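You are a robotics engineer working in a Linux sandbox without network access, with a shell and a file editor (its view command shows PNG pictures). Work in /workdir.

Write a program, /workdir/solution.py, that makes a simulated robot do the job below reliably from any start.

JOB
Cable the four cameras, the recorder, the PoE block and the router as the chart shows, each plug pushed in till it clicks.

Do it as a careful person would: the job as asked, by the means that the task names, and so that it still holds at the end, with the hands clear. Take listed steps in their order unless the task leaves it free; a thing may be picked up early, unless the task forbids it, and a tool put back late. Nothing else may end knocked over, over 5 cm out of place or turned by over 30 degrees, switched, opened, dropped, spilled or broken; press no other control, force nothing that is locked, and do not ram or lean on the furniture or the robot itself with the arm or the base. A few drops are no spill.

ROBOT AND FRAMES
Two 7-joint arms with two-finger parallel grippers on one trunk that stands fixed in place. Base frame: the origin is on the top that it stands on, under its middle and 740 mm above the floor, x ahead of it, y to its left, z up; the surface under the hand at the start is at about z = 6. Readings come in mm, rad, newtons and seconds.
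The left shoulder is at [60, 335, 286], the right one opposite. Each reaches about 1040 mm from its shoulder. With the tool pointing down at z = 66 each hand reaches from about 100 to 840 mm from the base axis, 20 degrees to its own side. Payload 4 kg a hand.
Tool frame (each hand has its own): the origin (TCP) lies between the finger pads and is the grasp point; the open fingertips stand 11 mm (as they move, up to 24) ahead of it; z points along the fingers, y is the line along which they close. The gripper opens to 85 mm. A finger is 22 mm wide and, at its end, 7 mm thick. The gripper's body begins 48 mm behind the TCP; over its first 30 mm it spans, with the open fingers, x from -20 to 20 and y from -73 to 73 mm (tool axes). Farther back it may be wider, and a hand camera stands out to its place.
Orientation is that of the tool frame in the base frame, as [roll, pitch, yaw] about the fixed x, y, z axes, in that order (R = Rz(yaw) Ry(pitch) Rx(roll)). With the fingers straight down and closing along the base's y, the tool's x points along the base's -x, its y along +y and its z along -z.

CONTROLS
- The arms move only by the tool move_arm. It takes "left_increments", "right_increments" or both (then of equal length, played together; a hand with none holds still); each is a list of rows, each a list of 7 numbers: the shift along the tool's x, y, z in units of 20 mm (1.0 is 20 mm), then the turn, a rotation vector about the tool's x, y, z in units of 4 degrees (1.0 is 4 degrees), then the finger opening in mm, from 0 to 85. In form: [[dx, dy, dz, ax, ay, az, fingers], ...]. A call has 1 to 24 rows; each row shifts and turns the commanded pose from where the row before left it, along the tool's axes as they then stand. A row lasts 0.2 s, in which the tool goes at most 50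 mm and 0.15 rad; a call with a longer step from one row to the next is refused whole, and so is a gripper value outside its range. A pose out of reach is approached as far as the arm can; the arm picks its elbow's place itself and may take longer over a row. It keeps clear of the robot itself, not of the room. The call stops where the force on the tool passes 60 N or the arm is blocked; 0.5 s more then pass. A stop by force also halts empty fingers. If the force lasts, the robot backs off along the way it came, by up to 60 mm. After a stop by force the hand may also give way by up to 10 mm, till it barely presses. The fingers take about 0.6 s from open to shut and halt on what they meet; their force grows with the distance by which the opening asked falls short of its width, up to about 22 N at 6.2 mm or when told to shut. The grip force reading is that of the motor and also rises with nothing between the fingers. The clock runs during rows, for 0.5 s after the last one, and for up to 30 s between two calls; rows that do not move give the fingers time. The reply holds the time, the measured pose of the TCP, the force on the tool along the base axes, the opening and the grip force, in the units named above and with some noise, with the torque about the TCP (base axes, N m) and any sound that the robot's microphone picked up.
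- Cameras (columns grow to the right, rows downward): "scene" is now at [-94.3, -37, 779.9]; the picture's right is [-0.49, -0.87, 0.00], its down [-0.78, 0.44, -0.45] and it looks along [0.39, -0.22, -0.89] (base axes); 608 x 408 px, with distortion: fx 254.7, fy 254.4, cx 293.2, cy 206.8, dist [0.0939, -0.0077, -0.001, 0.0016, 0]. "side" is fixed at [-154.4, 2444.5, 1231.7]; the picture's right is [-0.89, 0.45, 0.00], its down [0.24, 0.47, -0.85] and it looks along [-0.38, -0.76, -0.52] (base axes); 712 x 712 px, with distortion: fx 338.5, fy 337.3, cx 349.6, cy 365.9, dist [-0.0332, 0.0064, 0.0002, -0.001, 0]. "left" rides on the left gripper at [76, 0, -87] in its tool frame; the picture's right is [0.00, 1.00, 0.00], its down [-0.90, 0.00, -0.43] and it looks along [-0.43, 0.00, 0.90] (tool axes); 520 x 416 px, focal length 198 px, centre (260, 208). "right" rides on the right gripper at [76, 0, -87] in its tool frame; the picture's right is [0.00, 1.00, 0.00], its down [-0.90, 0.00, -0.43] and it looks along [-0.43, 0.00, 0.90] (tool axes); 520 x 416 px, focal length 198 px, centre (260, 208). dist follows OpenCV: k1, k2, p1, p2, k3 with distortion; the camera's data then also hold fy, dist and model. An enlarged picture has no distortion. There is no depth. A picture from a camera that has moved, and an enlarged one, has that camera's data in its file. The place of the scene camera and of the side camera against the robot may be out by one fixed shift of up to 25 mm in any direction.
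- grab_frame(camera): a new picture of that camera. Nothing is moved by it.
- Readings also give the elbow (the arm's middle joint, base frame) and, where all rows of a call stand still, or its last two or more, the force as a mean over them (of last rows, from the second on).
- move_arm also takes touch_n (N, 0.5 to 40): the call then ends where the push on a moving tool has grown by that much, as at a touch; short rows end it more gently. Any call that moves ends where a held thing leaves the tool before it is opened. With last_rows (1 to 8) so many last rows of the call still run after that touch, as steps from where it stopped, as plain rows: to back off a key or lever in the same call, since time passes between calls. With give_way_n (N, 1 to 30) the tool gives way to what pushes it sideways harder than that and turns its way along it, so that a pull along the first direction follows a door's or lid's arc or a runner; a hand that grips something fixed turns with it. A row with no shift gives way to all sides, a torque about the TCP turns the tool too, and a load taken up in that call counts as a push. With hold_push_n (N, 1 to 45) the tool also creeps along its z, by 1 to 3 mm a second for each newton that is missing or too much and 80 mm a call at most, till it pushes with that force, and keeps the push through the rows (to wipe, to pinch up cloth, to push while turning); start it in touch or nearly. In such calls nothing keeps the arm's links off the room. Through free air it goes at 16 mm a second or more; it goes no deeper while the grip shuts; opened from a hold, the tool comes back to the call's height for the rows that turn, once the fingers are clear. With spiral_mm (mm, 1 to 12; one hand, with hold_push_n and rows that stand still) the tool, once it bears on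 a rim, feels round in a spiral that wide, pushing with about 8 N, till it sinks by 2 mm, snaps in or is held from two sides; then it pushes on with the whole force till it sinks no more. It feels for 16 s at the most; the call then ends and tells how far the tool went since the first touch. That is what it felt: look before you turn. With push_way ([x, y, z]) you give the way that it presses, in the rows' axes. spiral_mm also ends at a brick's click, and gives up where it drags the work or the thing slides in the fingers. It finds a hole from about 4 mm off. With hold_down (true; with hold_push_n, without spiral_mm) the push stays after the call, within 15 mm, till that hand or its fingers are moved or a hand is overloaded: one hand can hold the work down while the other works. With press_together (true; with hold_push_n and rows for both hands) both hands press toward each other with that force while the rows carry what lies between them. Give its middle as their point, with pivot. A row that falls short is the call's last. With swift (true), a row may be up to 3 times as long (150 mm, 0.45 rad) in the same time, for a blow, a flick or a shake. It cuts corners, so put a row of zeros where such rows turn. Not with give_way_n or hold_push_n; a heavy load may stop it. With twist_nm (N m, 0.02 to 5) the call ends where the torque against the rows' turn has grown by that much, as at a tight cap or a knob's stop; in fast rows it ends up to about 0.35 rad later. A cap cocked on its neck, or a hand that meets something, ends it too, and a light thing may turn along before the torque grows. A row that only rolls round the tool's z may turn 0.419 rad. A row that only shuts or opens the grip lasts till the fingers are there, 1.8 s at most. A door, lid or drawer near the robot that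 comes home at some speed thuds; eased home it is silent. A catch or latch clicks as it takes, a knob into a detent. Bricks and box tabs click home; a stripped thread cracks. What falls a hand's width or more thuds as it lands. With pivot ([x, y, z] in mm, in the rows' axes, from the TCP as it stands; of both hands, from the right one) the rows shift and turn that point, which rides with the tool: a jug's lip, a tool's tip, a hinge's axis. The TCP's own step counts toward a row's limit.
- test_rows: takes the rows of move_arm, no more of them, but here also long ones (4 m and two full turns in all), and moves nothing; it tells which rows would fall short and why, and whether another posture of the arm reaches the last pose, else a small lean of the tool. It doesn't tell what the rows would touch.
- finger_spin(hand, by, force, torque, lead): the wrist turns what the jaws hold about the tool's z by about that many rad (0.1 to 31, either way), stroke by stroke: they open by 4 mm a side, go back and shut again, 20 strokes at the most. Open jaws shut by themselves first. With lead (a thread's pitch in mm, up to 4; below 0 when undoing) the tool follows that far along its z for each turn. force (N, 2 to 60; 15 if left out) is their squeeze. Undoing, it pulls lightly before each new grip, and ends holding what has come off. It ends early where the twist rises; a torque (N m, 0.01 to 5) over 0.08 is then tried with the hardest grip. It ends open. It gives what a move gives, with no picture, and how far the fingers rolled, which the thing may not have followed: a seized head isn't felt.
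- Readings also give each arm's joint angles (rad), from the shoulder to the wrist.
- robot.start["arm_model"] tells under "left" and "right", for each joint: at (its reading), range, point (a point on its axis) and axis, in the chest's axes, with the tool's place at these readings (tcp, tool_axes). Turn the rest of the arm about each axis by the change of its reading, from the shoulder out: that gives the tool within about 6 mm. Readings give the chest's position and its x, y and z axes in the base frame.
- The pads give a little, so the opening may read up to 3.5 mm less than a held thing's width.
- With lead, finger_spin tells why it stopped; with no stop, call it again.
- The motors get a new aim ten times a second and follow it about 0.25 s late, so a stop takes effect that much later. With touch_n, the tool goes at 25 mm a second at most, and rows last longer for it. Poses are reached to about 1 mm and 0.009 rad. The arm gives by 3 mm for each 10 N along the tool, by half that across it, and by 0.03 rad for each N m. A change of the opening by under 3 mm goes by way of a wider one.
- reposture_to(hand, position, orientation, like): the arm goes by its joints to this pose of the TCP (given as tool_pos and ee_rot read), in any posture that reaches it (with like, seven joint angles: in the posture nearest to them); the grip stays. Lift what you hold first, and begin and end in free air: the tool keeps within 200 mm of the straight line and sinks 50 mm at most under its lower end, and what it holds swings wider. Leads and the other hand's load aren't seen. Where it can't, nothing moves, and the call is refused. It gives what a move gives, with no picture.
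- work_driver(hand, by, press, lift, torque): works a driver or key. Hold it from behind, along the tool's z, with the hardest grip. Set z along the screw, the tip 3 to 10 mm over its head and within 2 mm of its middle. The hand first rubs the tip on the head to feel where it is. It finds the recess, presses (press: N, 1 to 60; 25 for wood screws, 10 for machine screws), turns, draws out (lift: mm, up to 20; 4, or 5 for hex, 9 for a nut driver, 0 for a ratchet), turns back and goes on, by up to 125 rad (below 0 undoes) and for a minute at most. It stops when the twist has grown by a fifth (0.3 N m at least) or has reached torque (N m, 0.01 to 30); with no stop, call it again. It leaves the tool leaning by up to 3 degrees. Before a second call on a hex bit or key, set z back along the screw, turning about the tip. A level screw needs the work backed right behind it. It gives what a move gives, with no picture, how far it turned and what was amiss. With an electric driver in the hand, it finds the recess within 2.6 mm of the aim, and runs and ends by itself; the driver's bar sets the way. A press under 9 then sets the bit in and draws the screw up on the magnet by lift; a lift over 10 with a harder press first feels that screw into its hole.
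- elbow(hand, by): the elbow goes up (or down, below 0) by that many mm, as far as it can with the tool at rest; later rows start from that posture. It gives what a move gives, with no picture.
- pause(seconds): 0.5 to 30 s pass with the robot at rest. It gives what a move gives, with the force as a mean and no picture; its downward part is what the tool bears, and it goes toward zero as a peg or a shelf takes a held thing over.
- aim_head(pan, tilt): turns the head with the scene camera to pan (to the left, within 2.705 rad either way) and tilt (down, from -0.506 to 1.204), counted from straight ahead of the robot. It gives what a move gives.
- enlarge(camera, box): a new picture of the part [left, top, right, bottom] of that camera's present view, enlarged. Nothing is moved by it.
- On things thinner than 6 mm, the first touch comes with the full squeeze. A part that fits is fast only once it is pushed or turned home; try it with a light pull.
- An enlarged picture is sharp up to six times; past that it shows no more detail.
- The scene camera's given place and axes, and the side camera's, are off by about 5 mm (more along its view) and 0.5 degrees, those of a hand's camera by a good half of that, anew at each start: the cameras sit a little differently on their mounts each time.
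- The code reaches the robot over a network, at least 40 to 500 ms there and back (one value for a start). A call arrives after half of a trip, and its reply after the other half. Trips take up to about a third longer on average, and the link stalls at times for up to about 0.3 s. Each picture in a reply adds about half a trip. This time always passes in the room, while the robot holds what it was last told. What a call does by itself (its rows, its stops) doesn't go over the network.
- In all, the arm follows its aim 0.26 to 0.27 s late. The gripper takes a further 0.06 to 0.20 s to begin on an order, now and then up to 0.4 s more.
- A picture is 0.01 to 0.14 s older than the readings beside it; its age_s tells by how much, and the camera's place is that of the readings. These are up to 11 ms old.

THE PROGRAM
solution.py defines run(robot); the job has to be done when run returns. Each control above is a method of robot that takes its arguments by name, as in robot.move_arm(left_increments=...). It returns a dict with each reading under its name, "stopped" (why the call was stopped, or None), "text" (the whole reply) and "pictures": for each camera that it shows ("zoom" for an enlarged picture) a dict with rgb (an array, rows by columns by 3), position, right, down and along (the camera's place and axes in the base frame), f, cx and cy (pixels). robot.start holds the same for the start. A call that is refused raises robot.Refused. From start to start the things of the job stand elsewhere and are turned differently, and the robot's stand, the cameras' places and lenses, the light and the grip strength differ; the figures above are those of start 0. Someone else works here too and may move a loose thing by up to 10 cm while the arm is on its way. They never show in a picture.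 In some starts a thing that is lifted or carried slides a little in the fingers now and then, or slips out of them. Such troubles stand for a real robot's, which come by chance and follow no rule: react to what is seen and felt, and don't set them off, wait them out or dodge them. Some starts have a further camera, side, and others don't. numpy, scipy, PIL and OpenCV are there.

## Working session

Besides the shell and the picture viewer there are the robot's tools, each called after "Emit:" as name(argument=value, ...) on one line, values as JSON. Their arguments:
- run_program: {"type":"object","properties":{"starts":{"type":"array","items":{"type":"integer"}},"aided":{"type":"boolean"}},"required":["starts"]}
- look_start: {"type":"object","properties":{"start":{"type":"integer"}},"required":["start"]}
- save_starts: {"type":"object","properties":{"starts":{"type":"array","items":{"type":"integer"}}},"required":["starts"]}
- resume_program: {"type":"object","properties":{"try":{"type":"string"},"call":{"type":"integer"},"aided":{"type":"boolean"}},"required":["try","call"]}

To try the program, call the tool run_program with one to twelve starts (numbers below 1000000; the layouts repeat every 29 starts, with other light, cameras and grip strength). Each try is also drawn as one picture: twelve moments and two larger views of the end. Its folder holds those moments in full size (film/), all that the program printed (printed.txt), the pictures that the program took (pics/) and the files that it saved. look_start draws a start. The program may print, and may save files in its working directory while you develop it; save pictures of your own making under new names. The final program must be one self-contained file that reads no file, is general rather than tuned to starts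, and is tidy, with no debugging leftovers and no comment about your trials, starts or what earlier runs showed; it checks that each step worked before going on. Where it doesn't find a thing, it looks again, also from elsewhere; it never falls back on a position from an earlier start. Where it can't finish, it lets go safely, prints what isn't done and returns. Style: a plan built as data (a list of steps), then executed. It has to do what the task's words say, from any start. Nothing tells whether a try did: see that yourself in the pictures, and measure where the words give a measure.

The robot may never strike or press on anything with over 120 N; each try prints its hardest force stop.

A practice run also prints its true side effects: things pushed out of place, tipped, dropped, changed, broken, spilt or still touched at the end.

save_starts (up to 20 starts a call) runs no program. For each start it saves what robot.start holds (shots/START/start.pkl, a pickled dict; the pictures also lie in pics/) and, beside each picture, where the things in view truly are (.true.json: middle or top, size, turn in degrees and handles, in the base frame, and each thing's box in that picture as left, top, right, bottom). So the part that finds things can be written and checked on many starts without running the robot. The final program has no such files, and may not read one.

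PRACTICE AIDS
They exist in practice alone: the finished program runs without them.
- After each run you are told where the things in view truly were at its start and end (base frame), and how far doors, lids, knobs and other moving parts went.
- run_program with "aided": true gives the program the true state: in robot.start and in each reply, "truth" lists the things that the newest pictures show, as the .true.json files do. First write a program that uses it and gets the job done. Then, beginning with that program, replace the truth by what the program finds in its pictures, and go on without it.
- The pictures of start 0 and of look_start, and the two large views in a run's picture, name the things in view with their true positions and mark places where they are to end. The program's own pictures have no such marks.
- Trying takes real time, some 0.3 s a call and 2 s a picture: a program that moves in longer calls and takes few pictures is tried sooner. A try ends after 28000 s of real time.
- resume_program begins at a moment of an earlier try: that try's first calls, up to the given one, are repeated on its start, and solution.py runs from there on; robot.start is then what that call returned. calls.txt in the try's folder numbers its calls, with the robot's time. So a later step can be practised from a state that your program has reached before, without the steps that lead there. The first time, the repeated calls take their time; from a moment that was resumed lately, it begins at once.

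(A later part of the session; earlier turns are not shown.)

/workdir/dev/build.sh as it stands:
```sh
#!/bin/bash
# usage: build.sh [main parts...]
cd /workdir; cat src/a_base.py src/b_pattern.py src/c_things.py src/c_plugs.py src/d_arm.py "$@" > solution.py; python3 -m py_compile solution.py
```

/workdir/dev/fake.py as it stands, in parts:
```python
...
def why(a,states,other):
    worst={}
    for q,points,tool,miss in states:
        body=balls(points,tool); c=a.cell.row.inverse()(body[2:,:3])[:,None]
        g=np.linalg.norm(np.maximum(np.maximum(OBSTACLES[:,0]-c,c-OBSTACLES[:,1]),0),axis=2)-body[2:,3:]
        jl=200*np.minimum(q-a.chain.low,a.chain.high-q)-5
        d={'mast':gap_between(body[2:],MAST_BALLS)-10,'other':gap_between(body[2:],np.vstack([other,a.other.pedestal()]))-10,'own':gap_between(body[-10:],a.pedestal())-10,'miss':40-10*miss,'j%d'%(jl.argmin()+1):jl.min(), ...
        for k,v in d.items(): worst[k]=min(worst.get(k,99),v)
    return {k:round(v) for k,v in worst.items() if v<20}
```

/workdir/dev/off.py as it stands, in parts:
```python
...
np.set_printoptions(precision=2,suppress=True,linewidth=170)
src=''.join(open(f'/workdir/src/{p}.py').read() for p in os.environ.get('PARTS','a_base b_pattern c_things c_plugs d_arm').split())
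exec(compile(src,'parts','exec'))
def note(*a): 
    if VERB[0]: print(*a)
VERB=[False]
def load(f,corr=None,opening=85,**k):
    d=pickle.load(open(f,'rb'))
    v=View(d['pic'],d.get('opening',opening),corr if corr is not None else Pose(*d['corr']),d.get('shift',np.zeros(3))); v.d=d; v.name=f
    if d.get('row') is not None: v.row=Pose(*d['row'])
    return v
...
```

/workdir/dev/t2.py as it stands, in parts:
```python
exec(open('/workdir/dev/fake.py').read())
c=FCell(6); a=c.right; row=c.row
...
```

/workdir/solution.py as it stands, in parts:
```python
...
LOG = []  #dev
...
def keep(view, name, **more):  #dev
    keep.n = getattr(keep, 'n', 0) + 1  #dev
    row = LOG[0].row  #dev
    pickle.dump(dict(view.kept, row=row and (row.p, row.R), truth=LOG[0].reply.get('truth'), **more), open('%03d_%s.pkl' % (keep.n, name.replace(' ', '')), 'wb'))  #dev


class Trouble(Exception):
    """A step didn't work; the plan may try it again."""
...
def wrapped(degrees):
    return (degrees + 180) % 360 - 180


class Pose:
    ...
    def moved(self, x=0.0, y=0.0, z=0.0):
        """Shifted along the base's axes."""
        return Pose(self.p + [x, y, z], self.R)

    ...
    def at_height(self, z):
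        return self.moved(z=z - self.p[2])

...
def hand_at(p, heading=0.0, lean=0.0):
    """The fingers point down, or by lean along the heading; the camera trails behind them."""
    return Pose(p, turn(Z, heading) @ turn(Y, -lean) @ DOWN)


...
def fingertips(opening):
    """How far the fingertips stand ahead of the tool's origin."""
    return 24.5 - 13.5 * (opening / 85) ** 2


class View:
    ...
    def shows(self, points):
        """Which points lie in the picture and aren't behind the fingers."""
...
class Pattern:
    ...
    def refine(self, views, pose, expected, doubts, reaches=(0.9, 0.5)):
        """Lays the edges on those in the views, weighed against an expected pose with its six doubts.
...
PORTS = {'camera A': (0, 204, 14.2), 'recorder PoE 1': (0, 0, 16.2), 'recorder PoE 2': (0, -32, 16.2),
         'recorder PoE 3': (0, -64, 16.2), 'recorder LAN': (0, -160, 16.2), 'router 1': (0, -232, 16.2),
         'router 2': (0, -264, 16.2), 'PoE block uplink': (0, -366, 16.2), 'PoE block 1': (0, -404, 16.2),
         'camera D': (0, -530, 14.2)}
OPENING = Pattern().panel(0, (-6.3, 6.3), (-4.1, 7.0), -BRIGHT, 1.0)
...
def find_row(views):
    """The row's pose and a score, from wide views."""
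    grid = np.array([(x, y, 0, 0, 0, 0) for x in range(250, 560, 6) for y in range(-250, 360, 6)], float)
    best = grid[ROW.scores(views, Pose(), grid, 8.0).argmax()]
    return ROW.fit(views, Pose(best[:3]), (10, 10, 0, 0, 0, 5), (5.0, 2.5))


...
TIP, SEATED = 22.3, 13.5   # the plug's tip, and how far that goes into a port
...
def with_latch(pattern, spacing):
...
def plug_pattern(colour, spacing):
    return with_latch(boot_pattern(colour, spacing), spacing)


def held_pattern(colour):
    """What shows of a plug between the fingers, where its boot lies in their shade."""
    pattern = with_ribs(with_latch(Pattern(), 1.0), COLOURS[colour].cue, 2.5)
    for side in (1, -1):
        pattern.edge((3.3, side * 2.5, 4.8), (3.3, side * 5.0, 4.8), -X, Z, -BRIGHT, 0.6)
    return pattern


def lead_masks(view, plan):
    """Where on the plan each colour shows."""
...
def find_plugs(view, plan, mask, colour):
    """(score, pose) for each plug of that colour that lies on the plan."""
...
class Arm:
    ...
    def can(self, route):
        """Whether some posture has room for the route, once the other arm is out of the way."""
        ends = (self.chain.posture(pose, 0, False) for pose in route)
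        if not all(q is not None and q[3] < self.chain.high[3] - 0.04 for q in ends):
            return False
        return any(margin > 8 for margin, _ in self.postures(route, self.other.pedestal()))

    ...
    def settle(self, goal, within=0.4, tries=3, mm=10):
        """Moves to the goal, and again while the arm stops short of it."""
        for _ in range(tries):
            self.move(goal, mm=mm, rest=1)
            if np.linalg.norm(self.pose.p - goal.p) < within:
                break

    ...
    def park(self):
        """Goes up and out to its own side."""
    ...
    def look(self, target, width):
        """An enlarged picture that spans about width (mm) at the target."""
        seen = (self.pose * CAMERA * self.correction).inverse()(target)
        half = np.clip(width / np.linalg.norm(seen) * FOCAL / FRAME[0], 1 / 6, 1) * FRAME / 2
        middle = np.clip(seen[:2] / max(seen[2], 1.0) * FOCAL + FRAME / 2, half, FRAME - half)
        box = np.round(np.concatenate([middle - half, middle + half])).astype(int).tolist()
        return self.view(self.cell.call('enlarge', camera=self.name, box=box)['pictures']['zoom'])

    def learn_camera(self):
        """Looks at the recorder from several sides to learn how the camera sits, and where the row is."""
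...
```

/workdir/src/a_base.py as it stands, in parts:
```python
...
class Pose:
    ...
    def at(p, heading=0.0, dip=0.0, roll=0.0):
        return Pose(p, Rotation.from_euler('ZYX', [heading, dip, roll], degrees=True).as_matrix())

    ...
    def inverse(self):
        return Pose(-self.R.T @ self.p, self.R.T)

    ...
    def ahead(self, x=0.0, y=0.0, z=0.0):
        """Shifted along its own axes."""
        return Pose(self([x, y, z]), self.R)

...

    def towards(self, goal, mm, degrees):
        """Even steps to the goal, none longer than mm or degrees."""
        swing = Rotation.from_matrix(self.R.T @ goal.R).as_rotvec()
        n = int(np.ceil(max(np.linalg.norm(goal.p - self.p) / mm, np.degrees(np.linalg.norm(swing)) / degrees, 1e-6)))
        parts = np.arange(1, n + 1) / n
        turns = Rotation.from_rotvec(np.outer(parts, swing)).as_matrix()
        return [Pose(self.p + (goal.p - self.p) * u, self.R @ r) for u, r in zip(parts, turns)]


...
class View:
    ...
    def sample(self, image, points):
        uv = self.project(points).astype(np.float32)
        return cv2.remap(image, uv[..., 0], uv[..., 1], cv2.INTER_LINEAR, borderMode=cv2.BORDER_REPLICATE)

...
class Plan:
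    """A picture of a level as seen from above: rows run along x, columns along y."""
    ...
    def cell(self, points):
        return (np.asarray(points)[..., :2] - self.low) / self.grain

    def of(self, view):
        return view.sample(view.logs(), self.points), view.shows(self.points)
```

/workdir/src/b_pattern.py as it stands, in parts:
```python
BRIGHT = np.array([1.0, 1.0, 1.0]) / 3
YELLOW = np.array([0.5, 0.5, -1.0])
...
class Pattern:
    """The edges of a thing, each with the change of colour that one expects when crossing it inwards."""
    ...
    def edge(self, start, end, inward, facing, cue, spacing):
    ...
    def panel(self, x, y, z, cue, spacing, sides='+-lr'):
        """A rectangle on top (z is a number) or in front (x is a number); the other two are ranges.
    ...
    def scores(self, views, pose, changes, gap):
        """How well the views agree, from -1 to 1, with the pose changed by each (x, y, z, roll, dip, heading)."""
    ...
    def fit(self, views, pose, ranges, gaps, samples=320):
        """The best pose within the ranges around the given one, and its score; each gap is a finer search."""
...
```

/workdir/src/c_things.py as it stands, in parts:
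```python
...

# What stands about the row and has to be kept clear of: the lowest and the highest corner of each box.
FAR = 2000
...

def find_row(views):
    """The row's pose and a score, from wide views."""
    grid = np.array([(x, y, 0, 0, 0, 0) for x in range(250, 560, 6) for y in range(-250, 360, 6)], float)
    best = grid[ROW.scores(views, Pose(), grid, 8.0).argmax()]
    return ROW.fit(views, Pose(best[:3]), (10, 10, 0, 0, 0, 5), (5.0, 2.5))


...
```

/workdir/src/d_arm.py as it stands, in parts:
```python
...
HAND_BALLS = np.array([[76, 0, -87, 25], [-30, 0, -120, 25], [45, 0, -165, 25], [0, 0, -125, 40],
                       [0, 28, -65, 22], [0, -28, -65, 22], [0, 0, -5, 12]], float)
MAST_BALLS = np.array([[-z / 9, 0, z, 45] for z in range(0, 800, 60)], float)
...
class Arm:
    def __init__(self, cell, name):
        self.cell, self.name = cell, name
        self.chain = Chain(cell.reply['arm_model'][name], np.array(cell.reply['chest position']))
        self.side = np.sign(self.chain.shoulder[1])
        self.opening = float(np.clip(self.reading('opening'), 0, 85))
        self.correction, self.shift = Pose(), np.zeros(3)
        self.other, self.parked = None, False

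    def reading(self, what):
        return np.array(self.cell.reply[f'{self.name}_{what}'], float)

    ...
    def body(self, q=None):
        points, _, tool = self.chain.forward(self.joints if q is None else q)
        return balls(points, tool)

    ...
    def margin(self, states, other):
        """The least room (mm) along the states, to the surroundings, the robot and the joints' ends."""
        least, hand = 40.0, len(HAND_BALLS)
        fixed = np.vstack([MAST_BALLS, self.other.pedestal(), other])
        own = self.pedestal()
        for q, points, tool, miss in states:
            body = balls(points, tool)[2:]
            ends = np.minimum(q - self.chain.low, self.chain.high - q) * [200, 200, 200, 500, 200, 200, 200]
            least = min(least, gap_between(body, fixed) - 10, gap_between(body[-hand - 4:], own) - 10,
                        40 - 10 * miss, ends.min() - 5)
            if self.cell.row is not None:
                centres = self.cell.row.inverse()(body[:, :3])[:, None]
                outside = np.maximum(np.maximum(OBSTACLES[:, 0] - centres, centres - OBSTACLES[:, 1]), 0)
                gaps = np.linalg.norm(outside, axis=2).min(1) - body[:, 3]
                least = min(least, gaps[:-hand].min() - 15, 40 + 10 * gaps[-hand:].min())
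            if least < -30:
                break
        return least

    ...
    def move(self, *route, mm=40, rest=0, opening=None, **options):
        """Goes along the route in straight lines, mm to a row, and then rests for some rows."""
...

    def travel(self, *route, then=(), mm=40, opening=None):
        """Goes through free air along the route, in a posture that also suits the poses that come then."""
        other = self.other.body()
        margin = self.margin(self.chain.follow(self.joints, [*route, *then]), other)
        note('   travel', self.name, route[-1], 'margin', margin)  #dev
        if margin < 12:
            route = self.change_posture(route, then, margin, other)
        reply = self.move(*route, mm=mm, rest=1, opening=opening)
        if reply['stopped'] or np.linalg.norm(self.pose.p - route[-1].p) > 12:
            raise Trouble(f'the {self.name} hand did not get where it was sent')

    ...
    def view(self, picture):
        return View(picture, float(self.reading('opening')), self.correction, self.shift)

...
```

```bash
cd /workdir; python3 - <<'E'
import re
s=open('src/c_things.py').read()
a=s.index('# What stands about the row'); b=s.index('def find_row')
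s=s[:a]+'''# What stands about the row and has to be kept clear of: a box's lowest and highest corner, and a radius around it.
FAR = 2000
OBSTACLES = np.array([
    (-FAR, -FAR, -FAR, FAR, -640, FAR, 0),    # side wall
    (340, -FAR, -FAR, FAR, FAR, FAR, 0),      # back wall
    (-FAR, -FAR, -FAR, FAR, FAR, 0, 0),       # bench
    (195, -520, 0, FAR, 0, 360, 0),           # chart
    (175, 18, 0, FAR, 165, 132, 0),           # bullet cameras
    (65, 204, 0, 65, 204, 15, 43),            # dome camera A: foot, ball and port
    (65, 204, 0, 65, 204, 59, 34),
    (0, 192, 0, 30, 216, 27, 0),
    (65, -530, 0, 65, -530, 15, 43),          # dome camera D
    (65, -530, 0, 65, -530, 59, 34),
    (0, -542, 0, 30, -518, 27, 0),
    (0, -455, 0, 152, 24, 42, 0),             # recorder, router and PoE block
    (20, 385, 0, FAR, FAR, 330, 0),           # the neighbouring job's chart
], float)


def room_at(points):
    """How far points in the row's frame are from the nearest obstacle."""
    points = np.asarray(points)[..., None, :]
    outside = np.maximum(np.maximum(OBSTACLES[:, :3] - points, points - OBSTACLES[:, 3:6]), 0)
    return (np.linalg.norm(outside, axis=-1) - OBSTACLES[:, 6]).min(-1)


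'''+s[b:]
open('src/c_things.py','w').write(s)
s=open('src/d_arm.py').read()
s=s.replace('''                centres = self.cell.row.inverse()(body[:, :3])[:, None]
                outside = np.maximum(np.maximum(OBSTACLES[:, 0] - centres, centres - OBSTACLES[:, 1]), 0)
                gaps = np.linalg.norm(outside, axis=2).min(1) - body[:, 3]
''','''                gaps = room_at(self.cell.row.inverse()(body[:, :3])) - body[:, 3]
''')
s=s.replace('''[0, 28, -65, 22], [0, -28, -65, 22], [0, 0, -5, 12]], float)''','''[0, 38, -55, 22], [0, -38, -55, 22], [0, 20, -20, 15], [0, -20, -20, 15],
                       [0, 10, 10, 11], [0, -10, 10, 11]], float)''')
s=s.replace("self.other, self.parked = None, False","self.other, self.parked = None, False\n        self.load = None   # the pose of what it holds, in the tool's frame")
s=s.replace('''    def travel(self, *route''','''    def nudge(self, *route, force, mm=20):
        """Goes slowly along the route till it meets that force; tells whether it got to the end."""
        return not self.move(*route, mm=mm, touch_n=force)['stopped']

    def grip(self, opening, rows=4):
        self.move(opening=opening, rest=rows)
        return float(self.reading('opening'))

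    def travel(self, *route''')
open('src/d_arm.py','w').write(s)
s=open('dev/fake.py').read()
s=s.replace("g=np.linalg.norm(np.maximum(np.maximum(OBSTACLES[:,0]-c,c-OBSTACLES[:,1]),0),axis=2)-body[2:,3:]","g=np.linalg.norm(np.maximum(np.maximum(OBSTACLES[:,:3]-c,c-OBSTACLES[:,3:6]),0),axis=2)-body[2:,3:]-OBSTACLES[:,6]; H=len(HAND_BALLS)")
s=s.replace("g[:-10]","g[:-H]").replace("g[-10:]","g[-H:]").replace("body[-10:]","body[-H-4:]")
open('dev/fake.py','w').write(s)
s=open('src/a_base.py').read()
s=s.replace('''    def towards(''','''    def level(self):
        return Pose.at(self.p, self.heading)

    def towards(''')
open('src/a_base.py','w').write(s)
E
cat > src/c_sockets.py <<'E'


# ---------------------------------------------------------------- the bullet cameras' loose sockets
# A socket's origin is in its face, on the line along which a plug goes in.

SOCKETS = {'camera B': 'B', 'camera C': 'C'}
SOCKET_AXIS = 8.6
LABEL = np.array([11.6, 0, 11.2])
SOCKET = (Pattern()
          .panel((LABEL[0] - 7.5, LABEL[0] + 7.5), (-7.5, 7.5), LABEL[2], YELLOW, 1.2)
          .edge((3, -8, 10.6), (3, 8, 10.6), X, Z, BRIGHT, 1.0))


def label_mask(view, plan):
    logs, shown = plan.of(view)
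    logs = logs - np.median(logs[shown], 0)
    return (logs @ YELLOW > 0.55) & (logs[..., 0] - logs[..., 1] < 0.33) & shown


def letter_on(view, socket):
    """B has a bar across its middle, where C is open."""
    def ink(x, y):
        spots = np.stack(np.meshgrid(x, y, [0]), -1)[:, :, 0]
        return view.sample(view.logs(), socket(LABEL + spots))[..., :2].mean((0, 2))
    paper = ink(np.linspace(-5, 5, 5), [-5.5, 5.5]).mean()
    stem = ink(np.linspace(-2, 2, 5), [1.6, 2.2]).mean()
    middle = ink(np.linspace(-1.5, 1.5, 9), [-1.0, -0.3, 0.4])
    note('letter', paper, stem, middle)  #dev
    return 'B' if middle.max() < paper + 0.45 * (stem - paper) else 'C'


def find_sockets(view, row):
    """The poses of the sockets that lie with their labels up, by their letters."""
    plan = Plan(row.p[:2] + (-70, -20), row.p[:2] + (200, 182), SOCKET_AXIS + LABEL[2], 0.5)
    patches, count = ndimage.label(ndimage.binary_fill_holes(ndimage.binary_closing(label_mask(view, plan), iterations=2)))
    found = []
    for index in range(1, count + 1):
        points = plan.points[patches == index]
        if 90 < len(points) * plan.grain ** 2 < 400:
            guesses = [Pose.at(points.mean(0), heading).ahead(*-LABEL) for heading in range(0, 360, 10)]
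            guess = max(guesses, key=lambda pose: SOCKET.scores([view], pose, np.zeros((1, 6)), 1.5)[0])
            pose, score = SOCKET.fit([view], guess, (2, 2, 0, 0, 0, 8), (1.5, 0.8), 96)
            note('socket', row.inverse() * pose, score)  #dev
            if score > 0.35:
                found.append((score, letter_on(view, pose), pose))
    return {letter: pose for _, letter, pose in sorted(found, key=lambda entry: entry[0])}
E
sed -i 's#src/c_plugs.py src/d_arm.py#src/c_plugs.py src/c_sockets.py src/d_arm.py#' dev/build.sh; sed -i 's/c_things c_plugs d_arm/c_things c_plugs c_sockets d_arm/' dev/off.py
cat > dev/t1.py <<'E'
exec(open('/workdir/dev/off.py').read())
VERB[0]=True
a=pickle.load(open('v/c008.pkl','rb')); corr,row=Pose(*a[:2]),Pose(*a[2:])
for r,rw in (('008_start0',row),('008_start6',Pose((364,-48,0)))):
  for i in range(3):
    v=load(f'runs/{r}/sock{i}.pkl',corr); t=time.time(); print(r,i,find_sockets(v,rw).keys(),time.time()-t)
E
python3 dev/t1.py
```

```text
socket <113.5 80.0 8.8 | 0.3 -0.0 0.0> 0.7997629144920779
letter 5.4313254 4.0045485 [4.78 4.95 5.2  5.39 5.4  5.4  5.4  5.32 5.11]
008_start0 0 dict_keys(['C']) 0.36704015731811523
socket <113.3 79.7 8.8 | 0.6 -0.0 0.0> 0.8297809424030133
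letter 5.5144453 4.019391 [4.98 4.98 5.29 5.52 5.52 5.52 5.52 5.5  5.23]
008_start0 1 dict_keys(['C']) 0.32618165016174316
socket <113.4 80.0 8.8 | 0.5 -0.0 0.0> 0.705458780099245
letter 5.55441 4.456894 [5.16 5.23 5.33 5.45 5.5  5.5  5.51 5.46 5.35]
008_start0 2 dict_keys(['C']) 0.2846653461456299
socket <114.5 84.9 8.6 | 4.8 -0.0 0.0> 0.7950590098306504
letter 5.5253477 4.1427126 [5.01 5.2  5.37 5.46 5.48 5.48 5.47 5.41 5.29]
008_start6 0 dict_keys(['C']) 0.25638675689697266
socket <114.0 84.6 8.6 | 4.7 -0.0 0.0> 0.8358029492093791
letter 5.5131664 4.009819 [5.   5.01 5.34 5.51 5.51 5.51 5.51 5.49 5.25]
008_start6 1 dict_keys(['C']) 0.2740156650543213
socket <1.6 131.6 8.6 | 4.9 -0.0 0.0> 0.6899437729759622
letter 5.5774603 4.786504 [5.29 5.29 5.22 5.05 4.82 4.69 4.68 4.77 4.92]
socket <112.1 84.0 8.6 | 4.8 -0.0 0.0> 0.7071797007957968
letter 5.537022 4.6368017 [5.19 5.22 5.31 5.4  5.45 5.48 5.49 5.44 5.36]
008_start6 2 dict_keys(['C']) 0.3843855857849121
```

```bash
cd /workdir; python3 - <<'E'
s=open('src/c_sockets.py').read()
a=s.index('    def ink(x, y):'); b=s.index('def find_sockets')
s=s[:a]+'''    def shade(x, y):
        return view.sample(view.logs(), socket(LABEL + np.stack(np.meshgrid(x, y, [0]), -1)[:, :, 0]))[..., :2].mean()
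    paper, stem = shade([-4, 0, 4], [-5.5, 5.5]), shade([-2, 0, 2], [1.6, 2.2])
    note('letter', paper, stem, shade([0, 0.4, 0.8], [-1.4, -0.6, 0.2]))  #dev
    return 'B' if shade([0, 0.4, 0.8], [-1.4, -0.6, 0.2]) < (paper + stem) / 2 else 'C'


'''+s[b:]
open('src/c_sockets.py','w').write(s)
E
cat > src/e_scene.py <<'E'


# ---------------------------------------------------------------- what lies on the bench

class Scene:
    """The leads that one view from above shows within a rectangle."""

    def __init__(self, view, row, low, high, grain):
        self.view, self.plan = view, Plan(low, high, 5.0, grain)
        spots = row.inverse()(self.plan.points)
        self.open = (room_at(spots + 20 * Z) > 2) & (spots[..., 1] < 330) & view.shows(self.plan.points)
        self.masks = {name: mask & self.open for name, mask in lead_masks(view, self.plan).items()}

    def plugs(self, colour):
        return [pose for _, pose in find_plugs(self.view, self.plan, self.masks[colour], colour)]

    def pieces(self, colour):
        """The points of each unbroken piece of a lead, the largest first."""
        patches, count = ndimage.label(self.masks[colour], np.ones((3, 3)))
        sizes = np.bincount(patches.ravel())[1:] * self.plan.grain ** 2
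        return [self.plan.points[patches == index + 1] for index in np.argsort(-sizes) if sizes[index] > 60]

    def value(self, image, points):
        return ndimage.map_coordinates(image.astype(np.float32), np.moveaxis(self.plan.cell(points), -1, 0), order=1)

    def taken(self, but=None):
        """Where some lead lies."""
        mask = np.any([mask for name, mask in self.masks.items() if name != but], 0)
        size = max(2, round(2 / self.plan.grain))
        return ndimage.binary_opening(mask, np.ones((size, size)))

    def covered(self, pose, x, y, but=None):
        """How many square mm of a rectangle about the pose lie on leads."""
        spots = np.stack(np.meshgrid(np.arange(*x), np.arange(*y), [0]), -1)
        return self.value(self.taken(but), pose(spots)).sum()

    def trace(self, colour, plug):
        """Poses along the cable behind a plug, 5 mm apart and facing the plug."""
        middle = ndimage.gaussian_filter(self.masks[colour].astype(np.float32), 2 / self.plan.grain)
        poses = [plug.level().ahead(-22)]
        while len(poses) < 24:
            ways = [poses[-1] * Pose.at((0, 0, 0), bend) for bend in (0, -4, 4, -8, 8, -13, 13, -19, 19)]
            scores = [self.value(middle, way(np.outer([-4, -7, -10, -14, -18], X))).mean() for way in ways]
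            if max(scores) < 0.2:
                break
            poses.append(ways[np.argmax(scores)].ahead(-5))
        return poses[1:]
E
cat > src/g_job.py <<'E'


# ---------------------------------------------------------------- the job

# The chart: each lead's colour and its two ports, the left one first.
CHART = {'white': ('camera A', 'recorder PoE 1'),
         'red': ('camera B', 'recorder PoE 2'),
         'orange': ('camera C', 'recorder PoE 3'),
         'black': ('recorder LAN', 'router 1'),
         'purple': ('router 2', 'PoE block uplink'),
         'pink': ('PoE block 1', 'camera D')}

HOLDER_LEAN = -33              # the hand that holds a socket leans away from the one that brings the plug
SOCKET_PLACE = (12, 88, SOCKET_AXIS)
SOCKET_LIFT = 14


def plug_hold(lean):
    """The hand's pose in a plug's frame: as low as the bench allows, and just clear of a port's face."""
    front = min(3.5 + max(lean, 0) / 10, 7.5 + 29 * np.tan(np.radians(lean)))
    return tips_at((front - 11 * np.cos(np.radians(lean)), 0, -4.2), lean, 13)


def tips_at(point, lean, width):
    """The hand's pose when its fingers, shut on that width, end over the point and reach down to it."""
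    return hand_at(point, 0, lean).moved(z=11 * abs(np.sin(np.radians(lean)))).ahead(z=-fingertips(width))


def carried(start, goal, swing, height):
    """A plug's way from the bench, turning by swing, and down to the goal."""
    parts = np.linspace(0, 1, 2 + int(abs(swing) / 60))
    return [Pose.at(start.p + (goal.p - start.p) * u, start.heading + swing * u).at_height(height) for u in parts] + [goal]


class Cell:
    """The robot, and what it last reported."""

    def __init__(self, robot):
        self.robot, self.reply, self.row, self.clicks = robot, robot.start, None, 0
        LOG[:] = [self]  #dev
        self.left, self.right = Arm(self, 'left'), Arm(self, 'right')
        self.left.other, self.right.other = self.right, self.left

    def call(self, control, **arguments):
        reply = getattr(self.robot, control)(**arguments)
        if control != 'enlarge':
            self.reply = reply
        extra = {k: v for k, v in reply.items() if k not in self.robot.start}  #dev
        if extra: note('   extra', extra)  #dev
        self.clicks += any('snap' in str(value) for key, value in reply.items() if 'sound' in key or 'heard' in key)
        return reply


class Job:
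    def __init__(self, robot):
        self.cell = Cell(robot)
        self.seated = {}      # port: the pose of the plug in it
        self.last_seen = {}   # colour: where along the row its lead last lay

    @property
    def row(self):
        return self.cell.row

    def port(self, name):
        return self.row * Pose(PORTS.get(name, SOCKET_PLACE))

    def arms_for(self, y):
        """Both arms, the one that is nearer to that y first."""
        return sorted((self.cell.left, self.cell.right), key=lambda arm: -arm.side * y - 90 * (not arm.parked))

    # ------------------------------------------------------------ getting to know the bench

    def learn(self):
        arms = self.cell.left, self.cell.right
        self.cell.row, score = find_row([arm.view(self.cell.robot.start['pictures'][arm.name]) for arm in arms])
        note('row', self.row, score)  #dev
        for arm in arms:
            arm.other.park()
            arm.learn_camera()
        arm.travel(arm.pose.at_height(200), hand_at(self.row([-60, -250, 260]), 0, 25)); keep(arm.look(self.row([240, -250, 170]), 600), 'chart')  #dev

    def survey(self, y):
        """Looks down on the bench in front of the row, about that y along it."""
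        middle = self.row([-130, np.clip(y, -430, 110), 0])
        arm = self.arms_for(middle[1])[0]
        arm.other.park()
        arm.travel(arm.pose.at_height(max(arm.pose.p[2], 150)), hand_at(middle + (45, 0, 290)), opening=85)
        view = arm.look(middle, 500)
        keep(view, 'survey')  #dev
        return Scene(view, self.row, middle[:2] - (190, 250), middle[:2] + (190, 250), 1.0)

    def loose_plugs(self, scene, colour):
        seated = [self.seated[port] for port in CHART[colour] if port in self.seated]
        return [plug for plug in scene.plugs(colour) if all(np.linalg.norm((plug.p - other.p)[:2]) > 25 for other in seated)]

    def find_plug(self, colour, port):
        """The scene, and the loose plug in it that is to go into the port."""
        side = 1 if port == CHART[colour][0] else -1
        wanted = 2 - sum(end in self.seated for end in CHART[colour])
        y, best = self.last_seen.get(colour, 0), None
        for centre in [y, *sorted((110, -160, -430), key=lambda tile: abs(tile - y))]:
            scene = self.survey(centre)
            plugs = self.loose_plugs(scene, colour)[:wanted]
            note('plugs', colour, [self.row.inverse() * plug for plug in plugs])  #dev
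            if plugs:
                self.last_seen[colour] = self.row.inverse()(np.mean([plug.p for plug in plugs], 0))[1]
                return scene, max(plugs, key=lambda plug: side * plug.p[1])
        raise Trouble(f'no loose {colour} plug was found')

    # ------------------------------------------------------------ picking a plug up

    def looks_at(self, plug, lean):
        """The hand's poses for a look from above and one from behind."""
        return [hand_at(plug.level()([55, 0, 0]), plug.heading, min(lean, 0)).at_height(128),
                (plug.level() * plug_hold(lean)).moved(z=45)]

    def inspect(self, arm, plug, colour, lean, then):
        """Looks closely at a plug; gives the scene around it, its pose, and whether its latch is up."""
        above, behind = self.looks_at(plug, lean)
        arm.other.park()
        arm.travel(arm.pose.at_height(max(arm.pose.p[2], 150)), above.at_height(150), above, then=[behind, *then], opening=28)
        views = [arm.look(plug([-20, 0, 0]), 210)]
        keep(views[0], 'above_' + colour, guess=(plug.p, plug.R))  #dev
        middle = plug([-20, 0, 0])[:2]
        scene = Scene(views[0], self.row, middle - 85, middle + 85, 0.5)
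        near = [pose for pose in self.loose_plugs(scene, colour) if np.linalg.norm(pose.p - plug.p) < 30]
        if not near:
            raise Trouble(f'the {colour} plug is no longer where it was seen')
        plug = near[0]
        arm.move(self.looks_at(plug, lean)[1], rest=1)
        views.append(arm.look(plug.p, 90))
        keep(views[1], 'behind_' + colour, guess=(plug.p, plug.R))  #dev
        pattern = plug_pattern(colour, 1.2)
        plug, score = pattern.fit(views, plug.moved(z=3), (5, 4, 6, 15, 15, 8), (1.5, 0.7))
        plug, share = pattern.refine(views, plug, plug, (5, 5, 5, 10, 10, 10))
        latch = with_latch(Pattern(), 1.2).scores(views, plug, np.zeros((1, 6)), 0.7)[0]
        note('inspect', colour, self.row.inverse() * plug, score, share, latch)  #dev
        return scene, plug, latch > 0.25

    def free_opening(self, scene, pose, lean, half_width):
        """The widest opening at which the fingers come down beside the pose on nothing, or None."""
        x = pose.inverse()(self.tips(pose, lean))[0] + np.array([-12.5, 12.5])
        for opening in (28, 23, 19):
            lane = opening / 2 + 8
            cover = [scene.covered(pose, x, y) for y in ((half_width, lane), (-lane, -half_width))]
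            note('   cover', opening, cover)  #dev
            if sum(cover) < 8:
                return opening
        return None

    def tips(self, pose, lean):
        return (pose * plug_hold(lean))([0, 0, fingertips(13)])

    def grasp(self, arm, hand, opening):
        """Comes down to the pose and shuts the fingers; gives the width of what they hold."""
        arm.move(hand.moved(z=18), opening=opening)
        arm.settle(hand.moved(z=12))
        if not arm.nudge(hand, force=3, mm=3):
            if arm.pose.p[2] > hand.p[2] + 6:
                raise Trouble("something lay in the fingers' way")
            arm.move(arm.pose.moved(z=0.7))
        width = arm.grip(0, 5)
        note('grasp', arm.name, width, arm.pose.p - hand.p, arm.reading('contact_force'))  #dev
        return width

    def see_held(self, arm, colour, views):
        """Measures how the plug sits in the fingers; tells whether it showed well, with its latch up."""
        pattern, expected = held_pattern(colour), arm.pose * arm.load
        expected = arm.pose * Pose(arm.load.p * (1, 0, 1), hand_at((0, 0, 0), 0, self.lean_of(arm.load)).R.T)
        pose, score = pattern.fit(views, expected, (7, 1.5, 2, 0, 12, 3), (1.2, 0.6))
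        pose, share = pattern.refine(views, pose, expected, (3, 1, 1.5, 1, 8, 2))
        note('held', colour, expected.inverse() * pose, score, share)  #dev
        arm.load = arm.pose.inverse() * pose
        return share > 0.5

    def lean_of(self, load):
        return np.degrees(np.arctan2(load.R[2, 0], -load.R[0, 0]))

    def let_go(self, arm, width=13):
        arm.grip(width + 9)
        arm.load = None
        arm.nudge(arm.pose.moved(x=-1, z=30), force=8)

    def swing_to(self, plug, colour, port):
        """How far the plug is to turn on its way, so that its lead ends without a loop."""
        swing = wrapped(self.row.heading - plug.heading)
        anchor = next((self.seated[end] for end in CHART[colour] if end in self.seated), None)
        if anchor is None:
            return swing
        bent = 90 if plug.p[1] > anchor.p[1] else 270
        return (0 if port == CHART[colour][0] else 360) - (bent + wrapped(plug.heading - self.row.heading - bent))

    def way_to(self, plug, colour, port):
        anchored = any(end in self.seated for end in CHART[colour])
        goal = self.port(port).ahead(-TIP - 10)
        if port in SOCKETS:
            goal = goal.ahead(-90, -40, 50)
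        return carried(plug.level(), goal, self.swing_to(plug, colour, port), 70 if anchored else 110)

    def choose(self, plug, way, arms, leans):
        """An arm and a lean with which the plug can be picked up and taken that way."""
        for lean in leans:
            for arm in arms:
                if arm.can([*self.looks_at(plug, lean), *(pose * plug_hold(lean) for pose in (plug.level(), *way))]):
                    return arm, lean
        return None, None

    def fetch(self, colour, port):
        """Picks up a plug, latch up, and brings it before the port; gives the arm that holds it."""
        for _ in range(5):
            wide, plug = self.find_plug(colour, port)
            way = self.way_to(plug, colour, port)
            arms = self.arms_for((plug.p[1] + way[-1].p[1]) / 2)
            if port in SOCKETS:
                arm, lean = self.choose(plug, [*way, self.port(port).ahead(-TIP, 0, SOCKET_LIFT)], [self.cell.right], (25,))
            else:
                arm, lean = self.choose(plug, way, arms, (5, -8, 18))
            direct = arm is not None
            if not direct:
                arm, lean = self.choose(plug, [], self.arms_for(plug.p[1]), (0, -12, 15, -25, 28))
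            if arm is None:
                raise Trouble(f'no hand reaches the {colour} plug')
            note('choice', arm.name, lean, direct, 'swing', self.swing_to(plug, colour, port))  #dev
            then = [pose * plug_hold(lean) for pose in (plug.level(), *way * direct)]
            scene, plug, upright = self.inspect(arm, plug, colour, lean, then)
            opening = self.free_opening(scene, plug.level(), lean, 8.5)
            if direct and upright and opening:
                hand = plug.level().at_height(max(plug.p[2] - 0.7, 5) if plug.p[2] > 7 else 5) * plug_hold(lean)
                width = self.grasp(arm, hand, opening)
                arm.load = arm.pose.inverse() * plug.at_height(plug.p[2] if plug.p[2] > 7 else 5)
                if not 11.8 < width < 15.5 or not arm.nudge(arm.pose.moved(z=25), force=8):
                    raise Trouble(f'the {colour} plug was not gripped well')
                view = arm.look((arm.pose * arm.load).p, 75)
                keep(view, 'held_' + colour, load=(arm.load.p, arm.load.R))  #dev
                if not self.see_held(arm, colour, [view]):
                    raise Trouble(f'the {colour} plug does not sit well in the fingers')
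                if not arm.nudge(*(pose * arm.load.inverse() for pose in self.way_to(plug, colour, port)), force=9):
                    raise Trouble(f'the {colour} plug did not get to {port}')
                return arm
            note('RELAY', 'direct', direct, 'upright', upright, 'opening', opening)  #dev
            self.relay(arm, lean, wide, scene, plug, colour, port, upright, opening)
        raise Trouble(f'the {colour} plug could not be picked up')

    def relay(self, arm, lean, wide, scene, plug, colour, port, upright, opening):
        """Moves a plug to a clear place, where it can be picked up better."""
        hold, width = plug_hold(lean), 13
        if not opening:
            for place in scene.trace(colour, plug)[2:]:
                if scene.covered(place, (-13, 13), (4.5, 16)) + scene.covered(place, (-13, 13), (-16, -4.5)) < 8:
                    hold, width, opening = plug.level().at_height(5).inverse() * place.at_height(0) * tips_at((0, 0, 0.8), lean, 5), 5, 16
                    break
            else:
                hold, opening = hold.moved(z=5.5), 21
        start = plug.level().at_height(5)
        for spot in self.clear_spots(wide, plug, colour, port):
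            way = carried(start, spot, wrapped(spot.heading - start.heading), 60)
            route = [pose * hold for pose in (start.moved(z=45), start, *way)]
            if arm.can(route):
                break
        else:
            raise Trouble(f'there is no clear place for the {colour} plug')
        note('relay', width, opening, 'to', self.row.inverse() * spot)  #dev
        arm.travel(route[0], then=route[1:])
        if self.grasp(arm, route[1], opening) < 3:
            raise Trouble(f'the {colour} lead was not gripped')
        arm.load = hold.inverse()
        if not arm.nudge(*route[2:-1], route[-1].moved(z=10), force=9):
            raise Trouble(f'the {colour} lead is caught')
        arm.nudge(route[-1].moved(z=0.5), force=3, mm=3)
        self.let_go(arm, width)
        self.last_seen[colour] = self.row.inverse()(spot.p)[1]

    def clear_spots(self, scene, plug, colour, port):
        """Poses at which a plug would lie free, the best for its way to the port first."""
        room = ndimage.distance_transform_edt(~scene.taken(but=colour) & scene.open) * scene.plan.grain
        goal, swing = self.port(port).ahead(-90), self.swing_to(plug, colour, port)
        anchors = [self.seated[end]([-60, 0, 0]) for end in CHART[colour] if end in self.seated]
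        spots = []
        for point in scene.plan.points[::12, ::12].reshape(-1, 3):
            if -200 < self.row.inverse()(point)[0] < -55 and all(np.linalg.norm(point - anchor) < 230 for anchor in anchors):
                for part in (1, 0.7, 0.4):
                    spot = Pose.at(point, plug.heading + np.clip(swing * part, -130, 130))
                    clear = scene.value(room, spot(np.outer([-35, -20, -5, 10, 20], X))).min()
                    spots.append((min(clear, 30) - np.linalg.norm(point - goal.p) / 20 + 4 * part, spot))
        chosen = []
        for _, spot in sorted(spots, key=lambda entry: -entry[0]):
            if all(np.linalg.norm(spot.p - other.p) + abs(wrapped(spot.heading - other.heading)) > 40 for other in chosen):
                chosen.append(spot)
                if len(chosen) == 12:
                    break
        return chosen

    # ------------------------------------------------------------ plugging in

    def push_in(self, arm, port):
        """Pushes the held plug into the port till it clicks, and tries it with a light pull."""
        def hand(depth, y=0.0, z=0.0):
            return port.ahead(depth - TIP, y, z) * arm.load.inverse()

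        def depth():
            return (port.inverse() * arm.pose * arm.load)([TIP, 0, 0])[0]

        for y, z in ((0, 0), (0, -1), (0, 1), (1, 0), (-1, 0), (0, -2), (0, 2)):
            clicks = self.cell.clicks
            arm.settle(hand(-3, y, z))
            arm.nudge(hand(SEATED + 4, y, z), force=7, mm=1.5)
            note('pushed', (y, z), depth(), arm.reading('contact_force'), 'clicks', self.cell.clicks - clicks, (port.inverse() * arm.pose * arm.load))  #dev
            if depth() > SEATED - 4:
                home = arm.pose
                arm.move(hand(depth() - 1.5, y, z), mm=1)
                held = not arm.nudge(hand(SEATED - 7, y, z), force=4, mm=1)
                note('pulled', held, depth(), arm.reading('contact_force'))  #dev
                if held:
                    arm.move(hand(SEATED, y, z), mm=1)
                    return
        raise Trouble('the plug did not click')

    def connect(self, colour, name):
        if name in SOCKETS:
            return self.connect_socket(colour, name)
        arm, port = self.fetch(colour, name), self.port(name)
        arm.settle(port.ahead(-TIP - 10) * arm.load.inverse())
        view = arm.look(port([-22, 0, 0]), 85)
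        keep(view, 'port_' + colour, load=(arm.load.p, arm.load.R), port=(port.p, port.R))  #dev
        if not self.see_held(arm, colour, [view]):
            raise Trouble(f'the {colour} plug has slipped')
        seen, score = OPENING.fit([view], port, (0, 2, 2, 0, 0, 0), (1.0, 0.6))
        note('opening', port.inverse() * seen, score)  #dev
        self.push_in(arm, port)
        self.let_go(arm)
        self.seated[name] = port.ahead(SEATED - TIP)
        self.last_seen[colour] = PORTS[name][1] + (-130 if name == CHART[colour][0] else 130)

    # ------------------------------------------------------------ the loose sockets

    def find_socket(self, name):
        """The socket's pose, and those of both sockets by their letters."""
        arm = self.cell.left
        arm.other.park()
        for x, y, heading in ((95, 90, 0), (60, 130, -25), (60, 40, 25)):
            arm.travel(arm.pose.at_height(max(arm.pose.p[2], 190)), hand_at(self.row([x, y, 190]), heading), opening=85)
            view = arm.look(self.row([80, 90, 20]), 300)
            keep(view, 'sockets')  #dev
            sockets = find_sockets(view, self.row)
            if SOCKETS[name] in sockets:
                return view, sockets
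        raise Trouble(f'the socket of {name} was not found')

    def lay_out(self, name):
        """Draws a socket forward, to where both hands have room at it."""
        arm = self.cell.left
        for _ in range(4):
            view, sockets = self.find_socket(name)
            socket = sockets.pop(SOCKETS[name])
            others = [self.row.inverse()(other.p) for other in sockets.values()]
            y = max((88, 76, 102), key=lambda y: min([45] + [abs(y - other[1]) for other in others if other[0] < 60]))
            goal = self.row * Pose((SOCKET_PLACE[0], y, SOCKET_AXIS))
            off = goal.inverse() * socket
            if abs(off.p[0]) < 14 and abs(off.p[1]) < 8 and abs(off.heading) < 15:
                return socket
            for lean in (15, 25, 5, 32):
                hold = tips_at((12, 0, 6 - SOCKET_AXIS), lean, 21)
                route = [pose * hold for pose in (socket.moved(z=45), socket, socket.moved(z=35), goal.moved(z=30), goal)]
                if arm.can(route):
                    break
            arm.travel(route[0].at_height(150), route[0], then=route[1:], opening=40)
            views = [view, arm.look(socket(LABEL), 90)]
            keep(views[1], 'socket')  #dev
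            socket, score = SOCKET.fit(views, socket, (6, 4, 8, 15, 15, 10), (1.5, 0.8))
            note('socket near', self.row.inverse() * socket, score, 'lean', lean)  #dev
            if score < 0.4:
                continue
            socket = socket.level().at_height(max(socket.p[2], SOCKET_AXIS))
            if not 18 < self.grasp(arm, socket * hold, 34) < 24:
                raise Trouble(f'the socket of {name} was not gripped')
            arm.load = hold.inverse()
            if arm.nudge(*route[2:4], force=10):
                arm.nudge(route[4], force=3, mm=3)
            else:
                arm.nudge(arm.pose.at_height(route[4].p[2]), force=3, mm=3)
            self.let_go(arm, 21)
        raise Trouble(f'the socket of {name} could not be drawn forward')

    def connect_socket(self, colour, name):
        socket, holder = self.lay_out(name), self.cell.left
        arm = self.fetch(colour, name)
        hold = tips_at((17, 0, 1 - SOCKET_AXIS), HOLDER_LEAN, 21)
        over = socket.moved(x=-10, z=45) * hold
        holder.travel(over.at_height(200), over, then=[socket * hold], opening=34)
        view = holder.look(socket(LABEL), 110)
        keep(view, 'socket_over')  #dev
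        socket, score = SOCKET.fit([view], socket, (12, 12, 0, 0, 0, 15), (2.5, 1.5, 0.8))
        note('socket over', self.row.inverse() * socket, score)  #dev
        if score < 0.45 or not 18 < self.grasp(holder, socket * hold, 32) < 24:
            raise Trouble(f'the socket of {name} was not gripped')
        holder.load = Pose((holder.pose.inverse() * socket).p * (1, 0, 1), hold.R.T)
        port = Pose.at(socket.p + SOCKET_LIFT * Z, self.row.heading)
        holder.nudge(port * holder.load.inverse(), force=8)
        port = holder.pose * holder.load
        arm.nudge(port.ahead(-TIP - 30, 0, 5) * arm.load.inverse(), port.ahead(-TIP - 10) * arm.load.inverse(), force=8)
        arm.settle(port.ahead(-TIP - 10) * arm.load.inverse())
        views = [hand.look(port([-15, 0, 0]), 85) for hand in (arm, holder)]
        for view in views: keep(view, 'join_' + colour, load=(arm.load.p, arm.load.R), port=(port.p, port.R))  #dev
        if not self.see_held(arm, colour, views):
            raise Trouble(f'the {colour} plug has slipped')
        port = holder.pose * holder.load
        seen, score = SOCKET.fit(views[1:], port, (4, 1.5, 0, 0, 0, 3), (1.2, 0.7))
        note('socket held', port.inverse() * seen, score)  #dev
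        self.push_in(arm, seen)
        self.let_go(holder, 23)
        holder.move(holder.pose.moved(z=90))
        rest = self.row * Pose((16, 46 if SOCKETS[name] == 'C' else 110, SOCKET_AXIS))
        arm.nudge(rest.ahead(SEATED - TIP, 0, SOCKET_LIFT) * arm.load.inverse(), force=6)
        arm.nudge(arm.pose.moved(z=-SOCKET_LIFT), force=3, mm=3)
        self.seated[name] = arm.pose * arm.load
        self.let_go(arm)
        self.last_seen[colour] = -80

    # ------------------------------------------------------------ the plan

    def recover(self):
        """Puts down what the hands hold, and lifts them clear."""
        for arm in (self.cell.right, self.cell.left):
            if arm.load is not None:
                plug = arm.pose * arm.load
                if arm is self.cell.right or plug.p[0] < self.row.p[0]:
                    arm.nudge(arm.pose.moved(x=min(0, self.row.p[0] - 60 - plug.p[0])), force=6)
                arm.nudge(arm.pose.moved(z=min(0, 7 - plug.p[2])), force=3, mm=10)
            if arm.pose.p[2] < 100:
                self.let_go(arm, max(13, float(arm.reading('opening'))))

    def make_plan(self):
        """The steps: leads that lie on top come first, and of each the end that moves away from the other."""
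        breaks = {}
        for y in (-430, -160, 110):
            scene = self.survey(y)
            for colour in CHART:
                plugs, pieces = scene.plugs(colour)[:2], scene.pieces(colour)
                if plugs:
                    place = self.row.inverse()(np.mean([plug.p for plug in plugs], 0))[1]
                    rank = (-len(plugs), abs(place - y))
                    if colour not in breaks or rank < breaks[colour][0]:
                        breaks[colour], self.last_seen[colour] = (rank, len(pieces)), place
        note('breaks', breaks, self.last_seen)  #dev
        steps = []
        for colour in sorted(CHART, key=lambda colour: breaks.get(colour, (0, 9))[1]):
            ports = CHART[colour]
            between = np.mean([PORTS.get(port, SOCKET_PLACE)[1] for port in ports])
            steps += [(colour, port) for port in ports[::1 if between > self.last_seen.get(colour, 0) else -1]]
        return steps


def run(robot):
    job = Job(robot)
    job.learn()
    steps = job.make_plan()
    note('PLAN', steps)  #dev
    for _ in range(1):
        for colour, port in steps:
            for _ in range(2):
                if port not in job.seated:
                    note('STEP', colour, port, 'call', getattr(job.cell, 'n', 0))  #dev
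                    try:
                        job.connect(colour, port)
                    except Trouble as trouble:
                        note('TROUBLE', trouble)  #dev
                        job.recover()
    for y in (-430, -160, 110): job.survey(y)  #dev
    for arm in (job.cell.left, job.cell.right):
        arm.park()
    missing = [f'{colour} to {port}' for colour, port in steps if port not in job.seated]
    print('not done: ' + ', '.join(missing) if missing else 'all plugs are in')
E
sed -i 's/        reply = getattr(self.robot, control)(\*\*arguments)/        reply = getattr(self.robot, control)(**arguments)\n        self.n = getattr(self, "n", 0) + 1  #dev/' src/g_job.py
dev/build.sh src/e_scene.py src/g_job.py; python3 -m pyflakes solution.py 2>&1 | head
```

```text
python3.13: No module named pyflakes
```

```bash
cd /workdir; python3 - <<'E'
s=open('src/e_scene.py').read()
s=s.replace("""for name, mask in lead_masks(view, self.plan).items()}
""","""for name, mask in lead_masks(view, self.plan).items()}
        self.masks['white'] &= spots[..., 0] < -3   # farther back lie the cameras' own white cables
""")
open('src/e_scene.py','w').write(s)
E
cat > dev/lint.py <<'E'
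import ast,builtins,sys
src=open('/workdir/solution.py').read(); t=ast.parse(src)
names=set(dir(builtins))
for n in ast.walk(t):
    if isinstance(n,(ast.FunctionDef,ast.ClassDef)): names.add(n.name)
    if isinstance(n,ast.arg): names.add(n.arg)
    if isinstance(n,ast.Name) and isinstance(n.ctx,ast.Store): names.add(n.id)
    if isinstance(n,(ast.Import,ast.ImportFrom)): names|={(a.asname or a.name).split('.')[0] for a in n.names}
    if isinstance(n,ast.ExceptHandler) and n.name: names.add(n.name)
used={n.id for n in ast.walk(t) if isinstance(n,ast.Name) and isinstance(n.ctx,ast.Load)}
print('undefined',used-names)
attrs={n.attr for n in ast.walk(t) if isinstance(n,ast.Attribute)}
defs={n.name for n in ast.walk(t) if isinstance(n,(ast.FunctionDef,ast.ClassDef))}
print('unused defs',{d for d in defs if d not in used|attrs and not d.startswith('__')}-{'run'})
stored={n.attr for n in ast.walk(t) if isinstance(n,ast.Attribute) and isinstance(n.ctx,ast.Store)}
print('unknown self/arm attrs',{n.attr for n in ast.walk(t) if isinstance(n,ast.Attribute) and isinstance(n.value,ast.Name) and n.value.id in('self','arm','holder','job','scene','view','plug','port','socket')}-defs-stored)
top={x.id for n in t.body if isinstance(n,ast.Assign) for tt in n.targets for x in ast.walk(tt) if isinstance(x,ast.Name)}
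print('unused globals',top-used)
E
cat > dev/b.sh <<'E'
#!/bin/bash
cd /workdir; dev/build.sh src/e_scene.py src/g_job.py "$@" && python3 dev/lint.py
E
chmod +x dev/b.sh; dev/b.sh
```

```text
undefined set()
unused defs {'angle_of', 'cast', 'viewpoint'}
unknown self/arm attrs set()
unused globals set()
```

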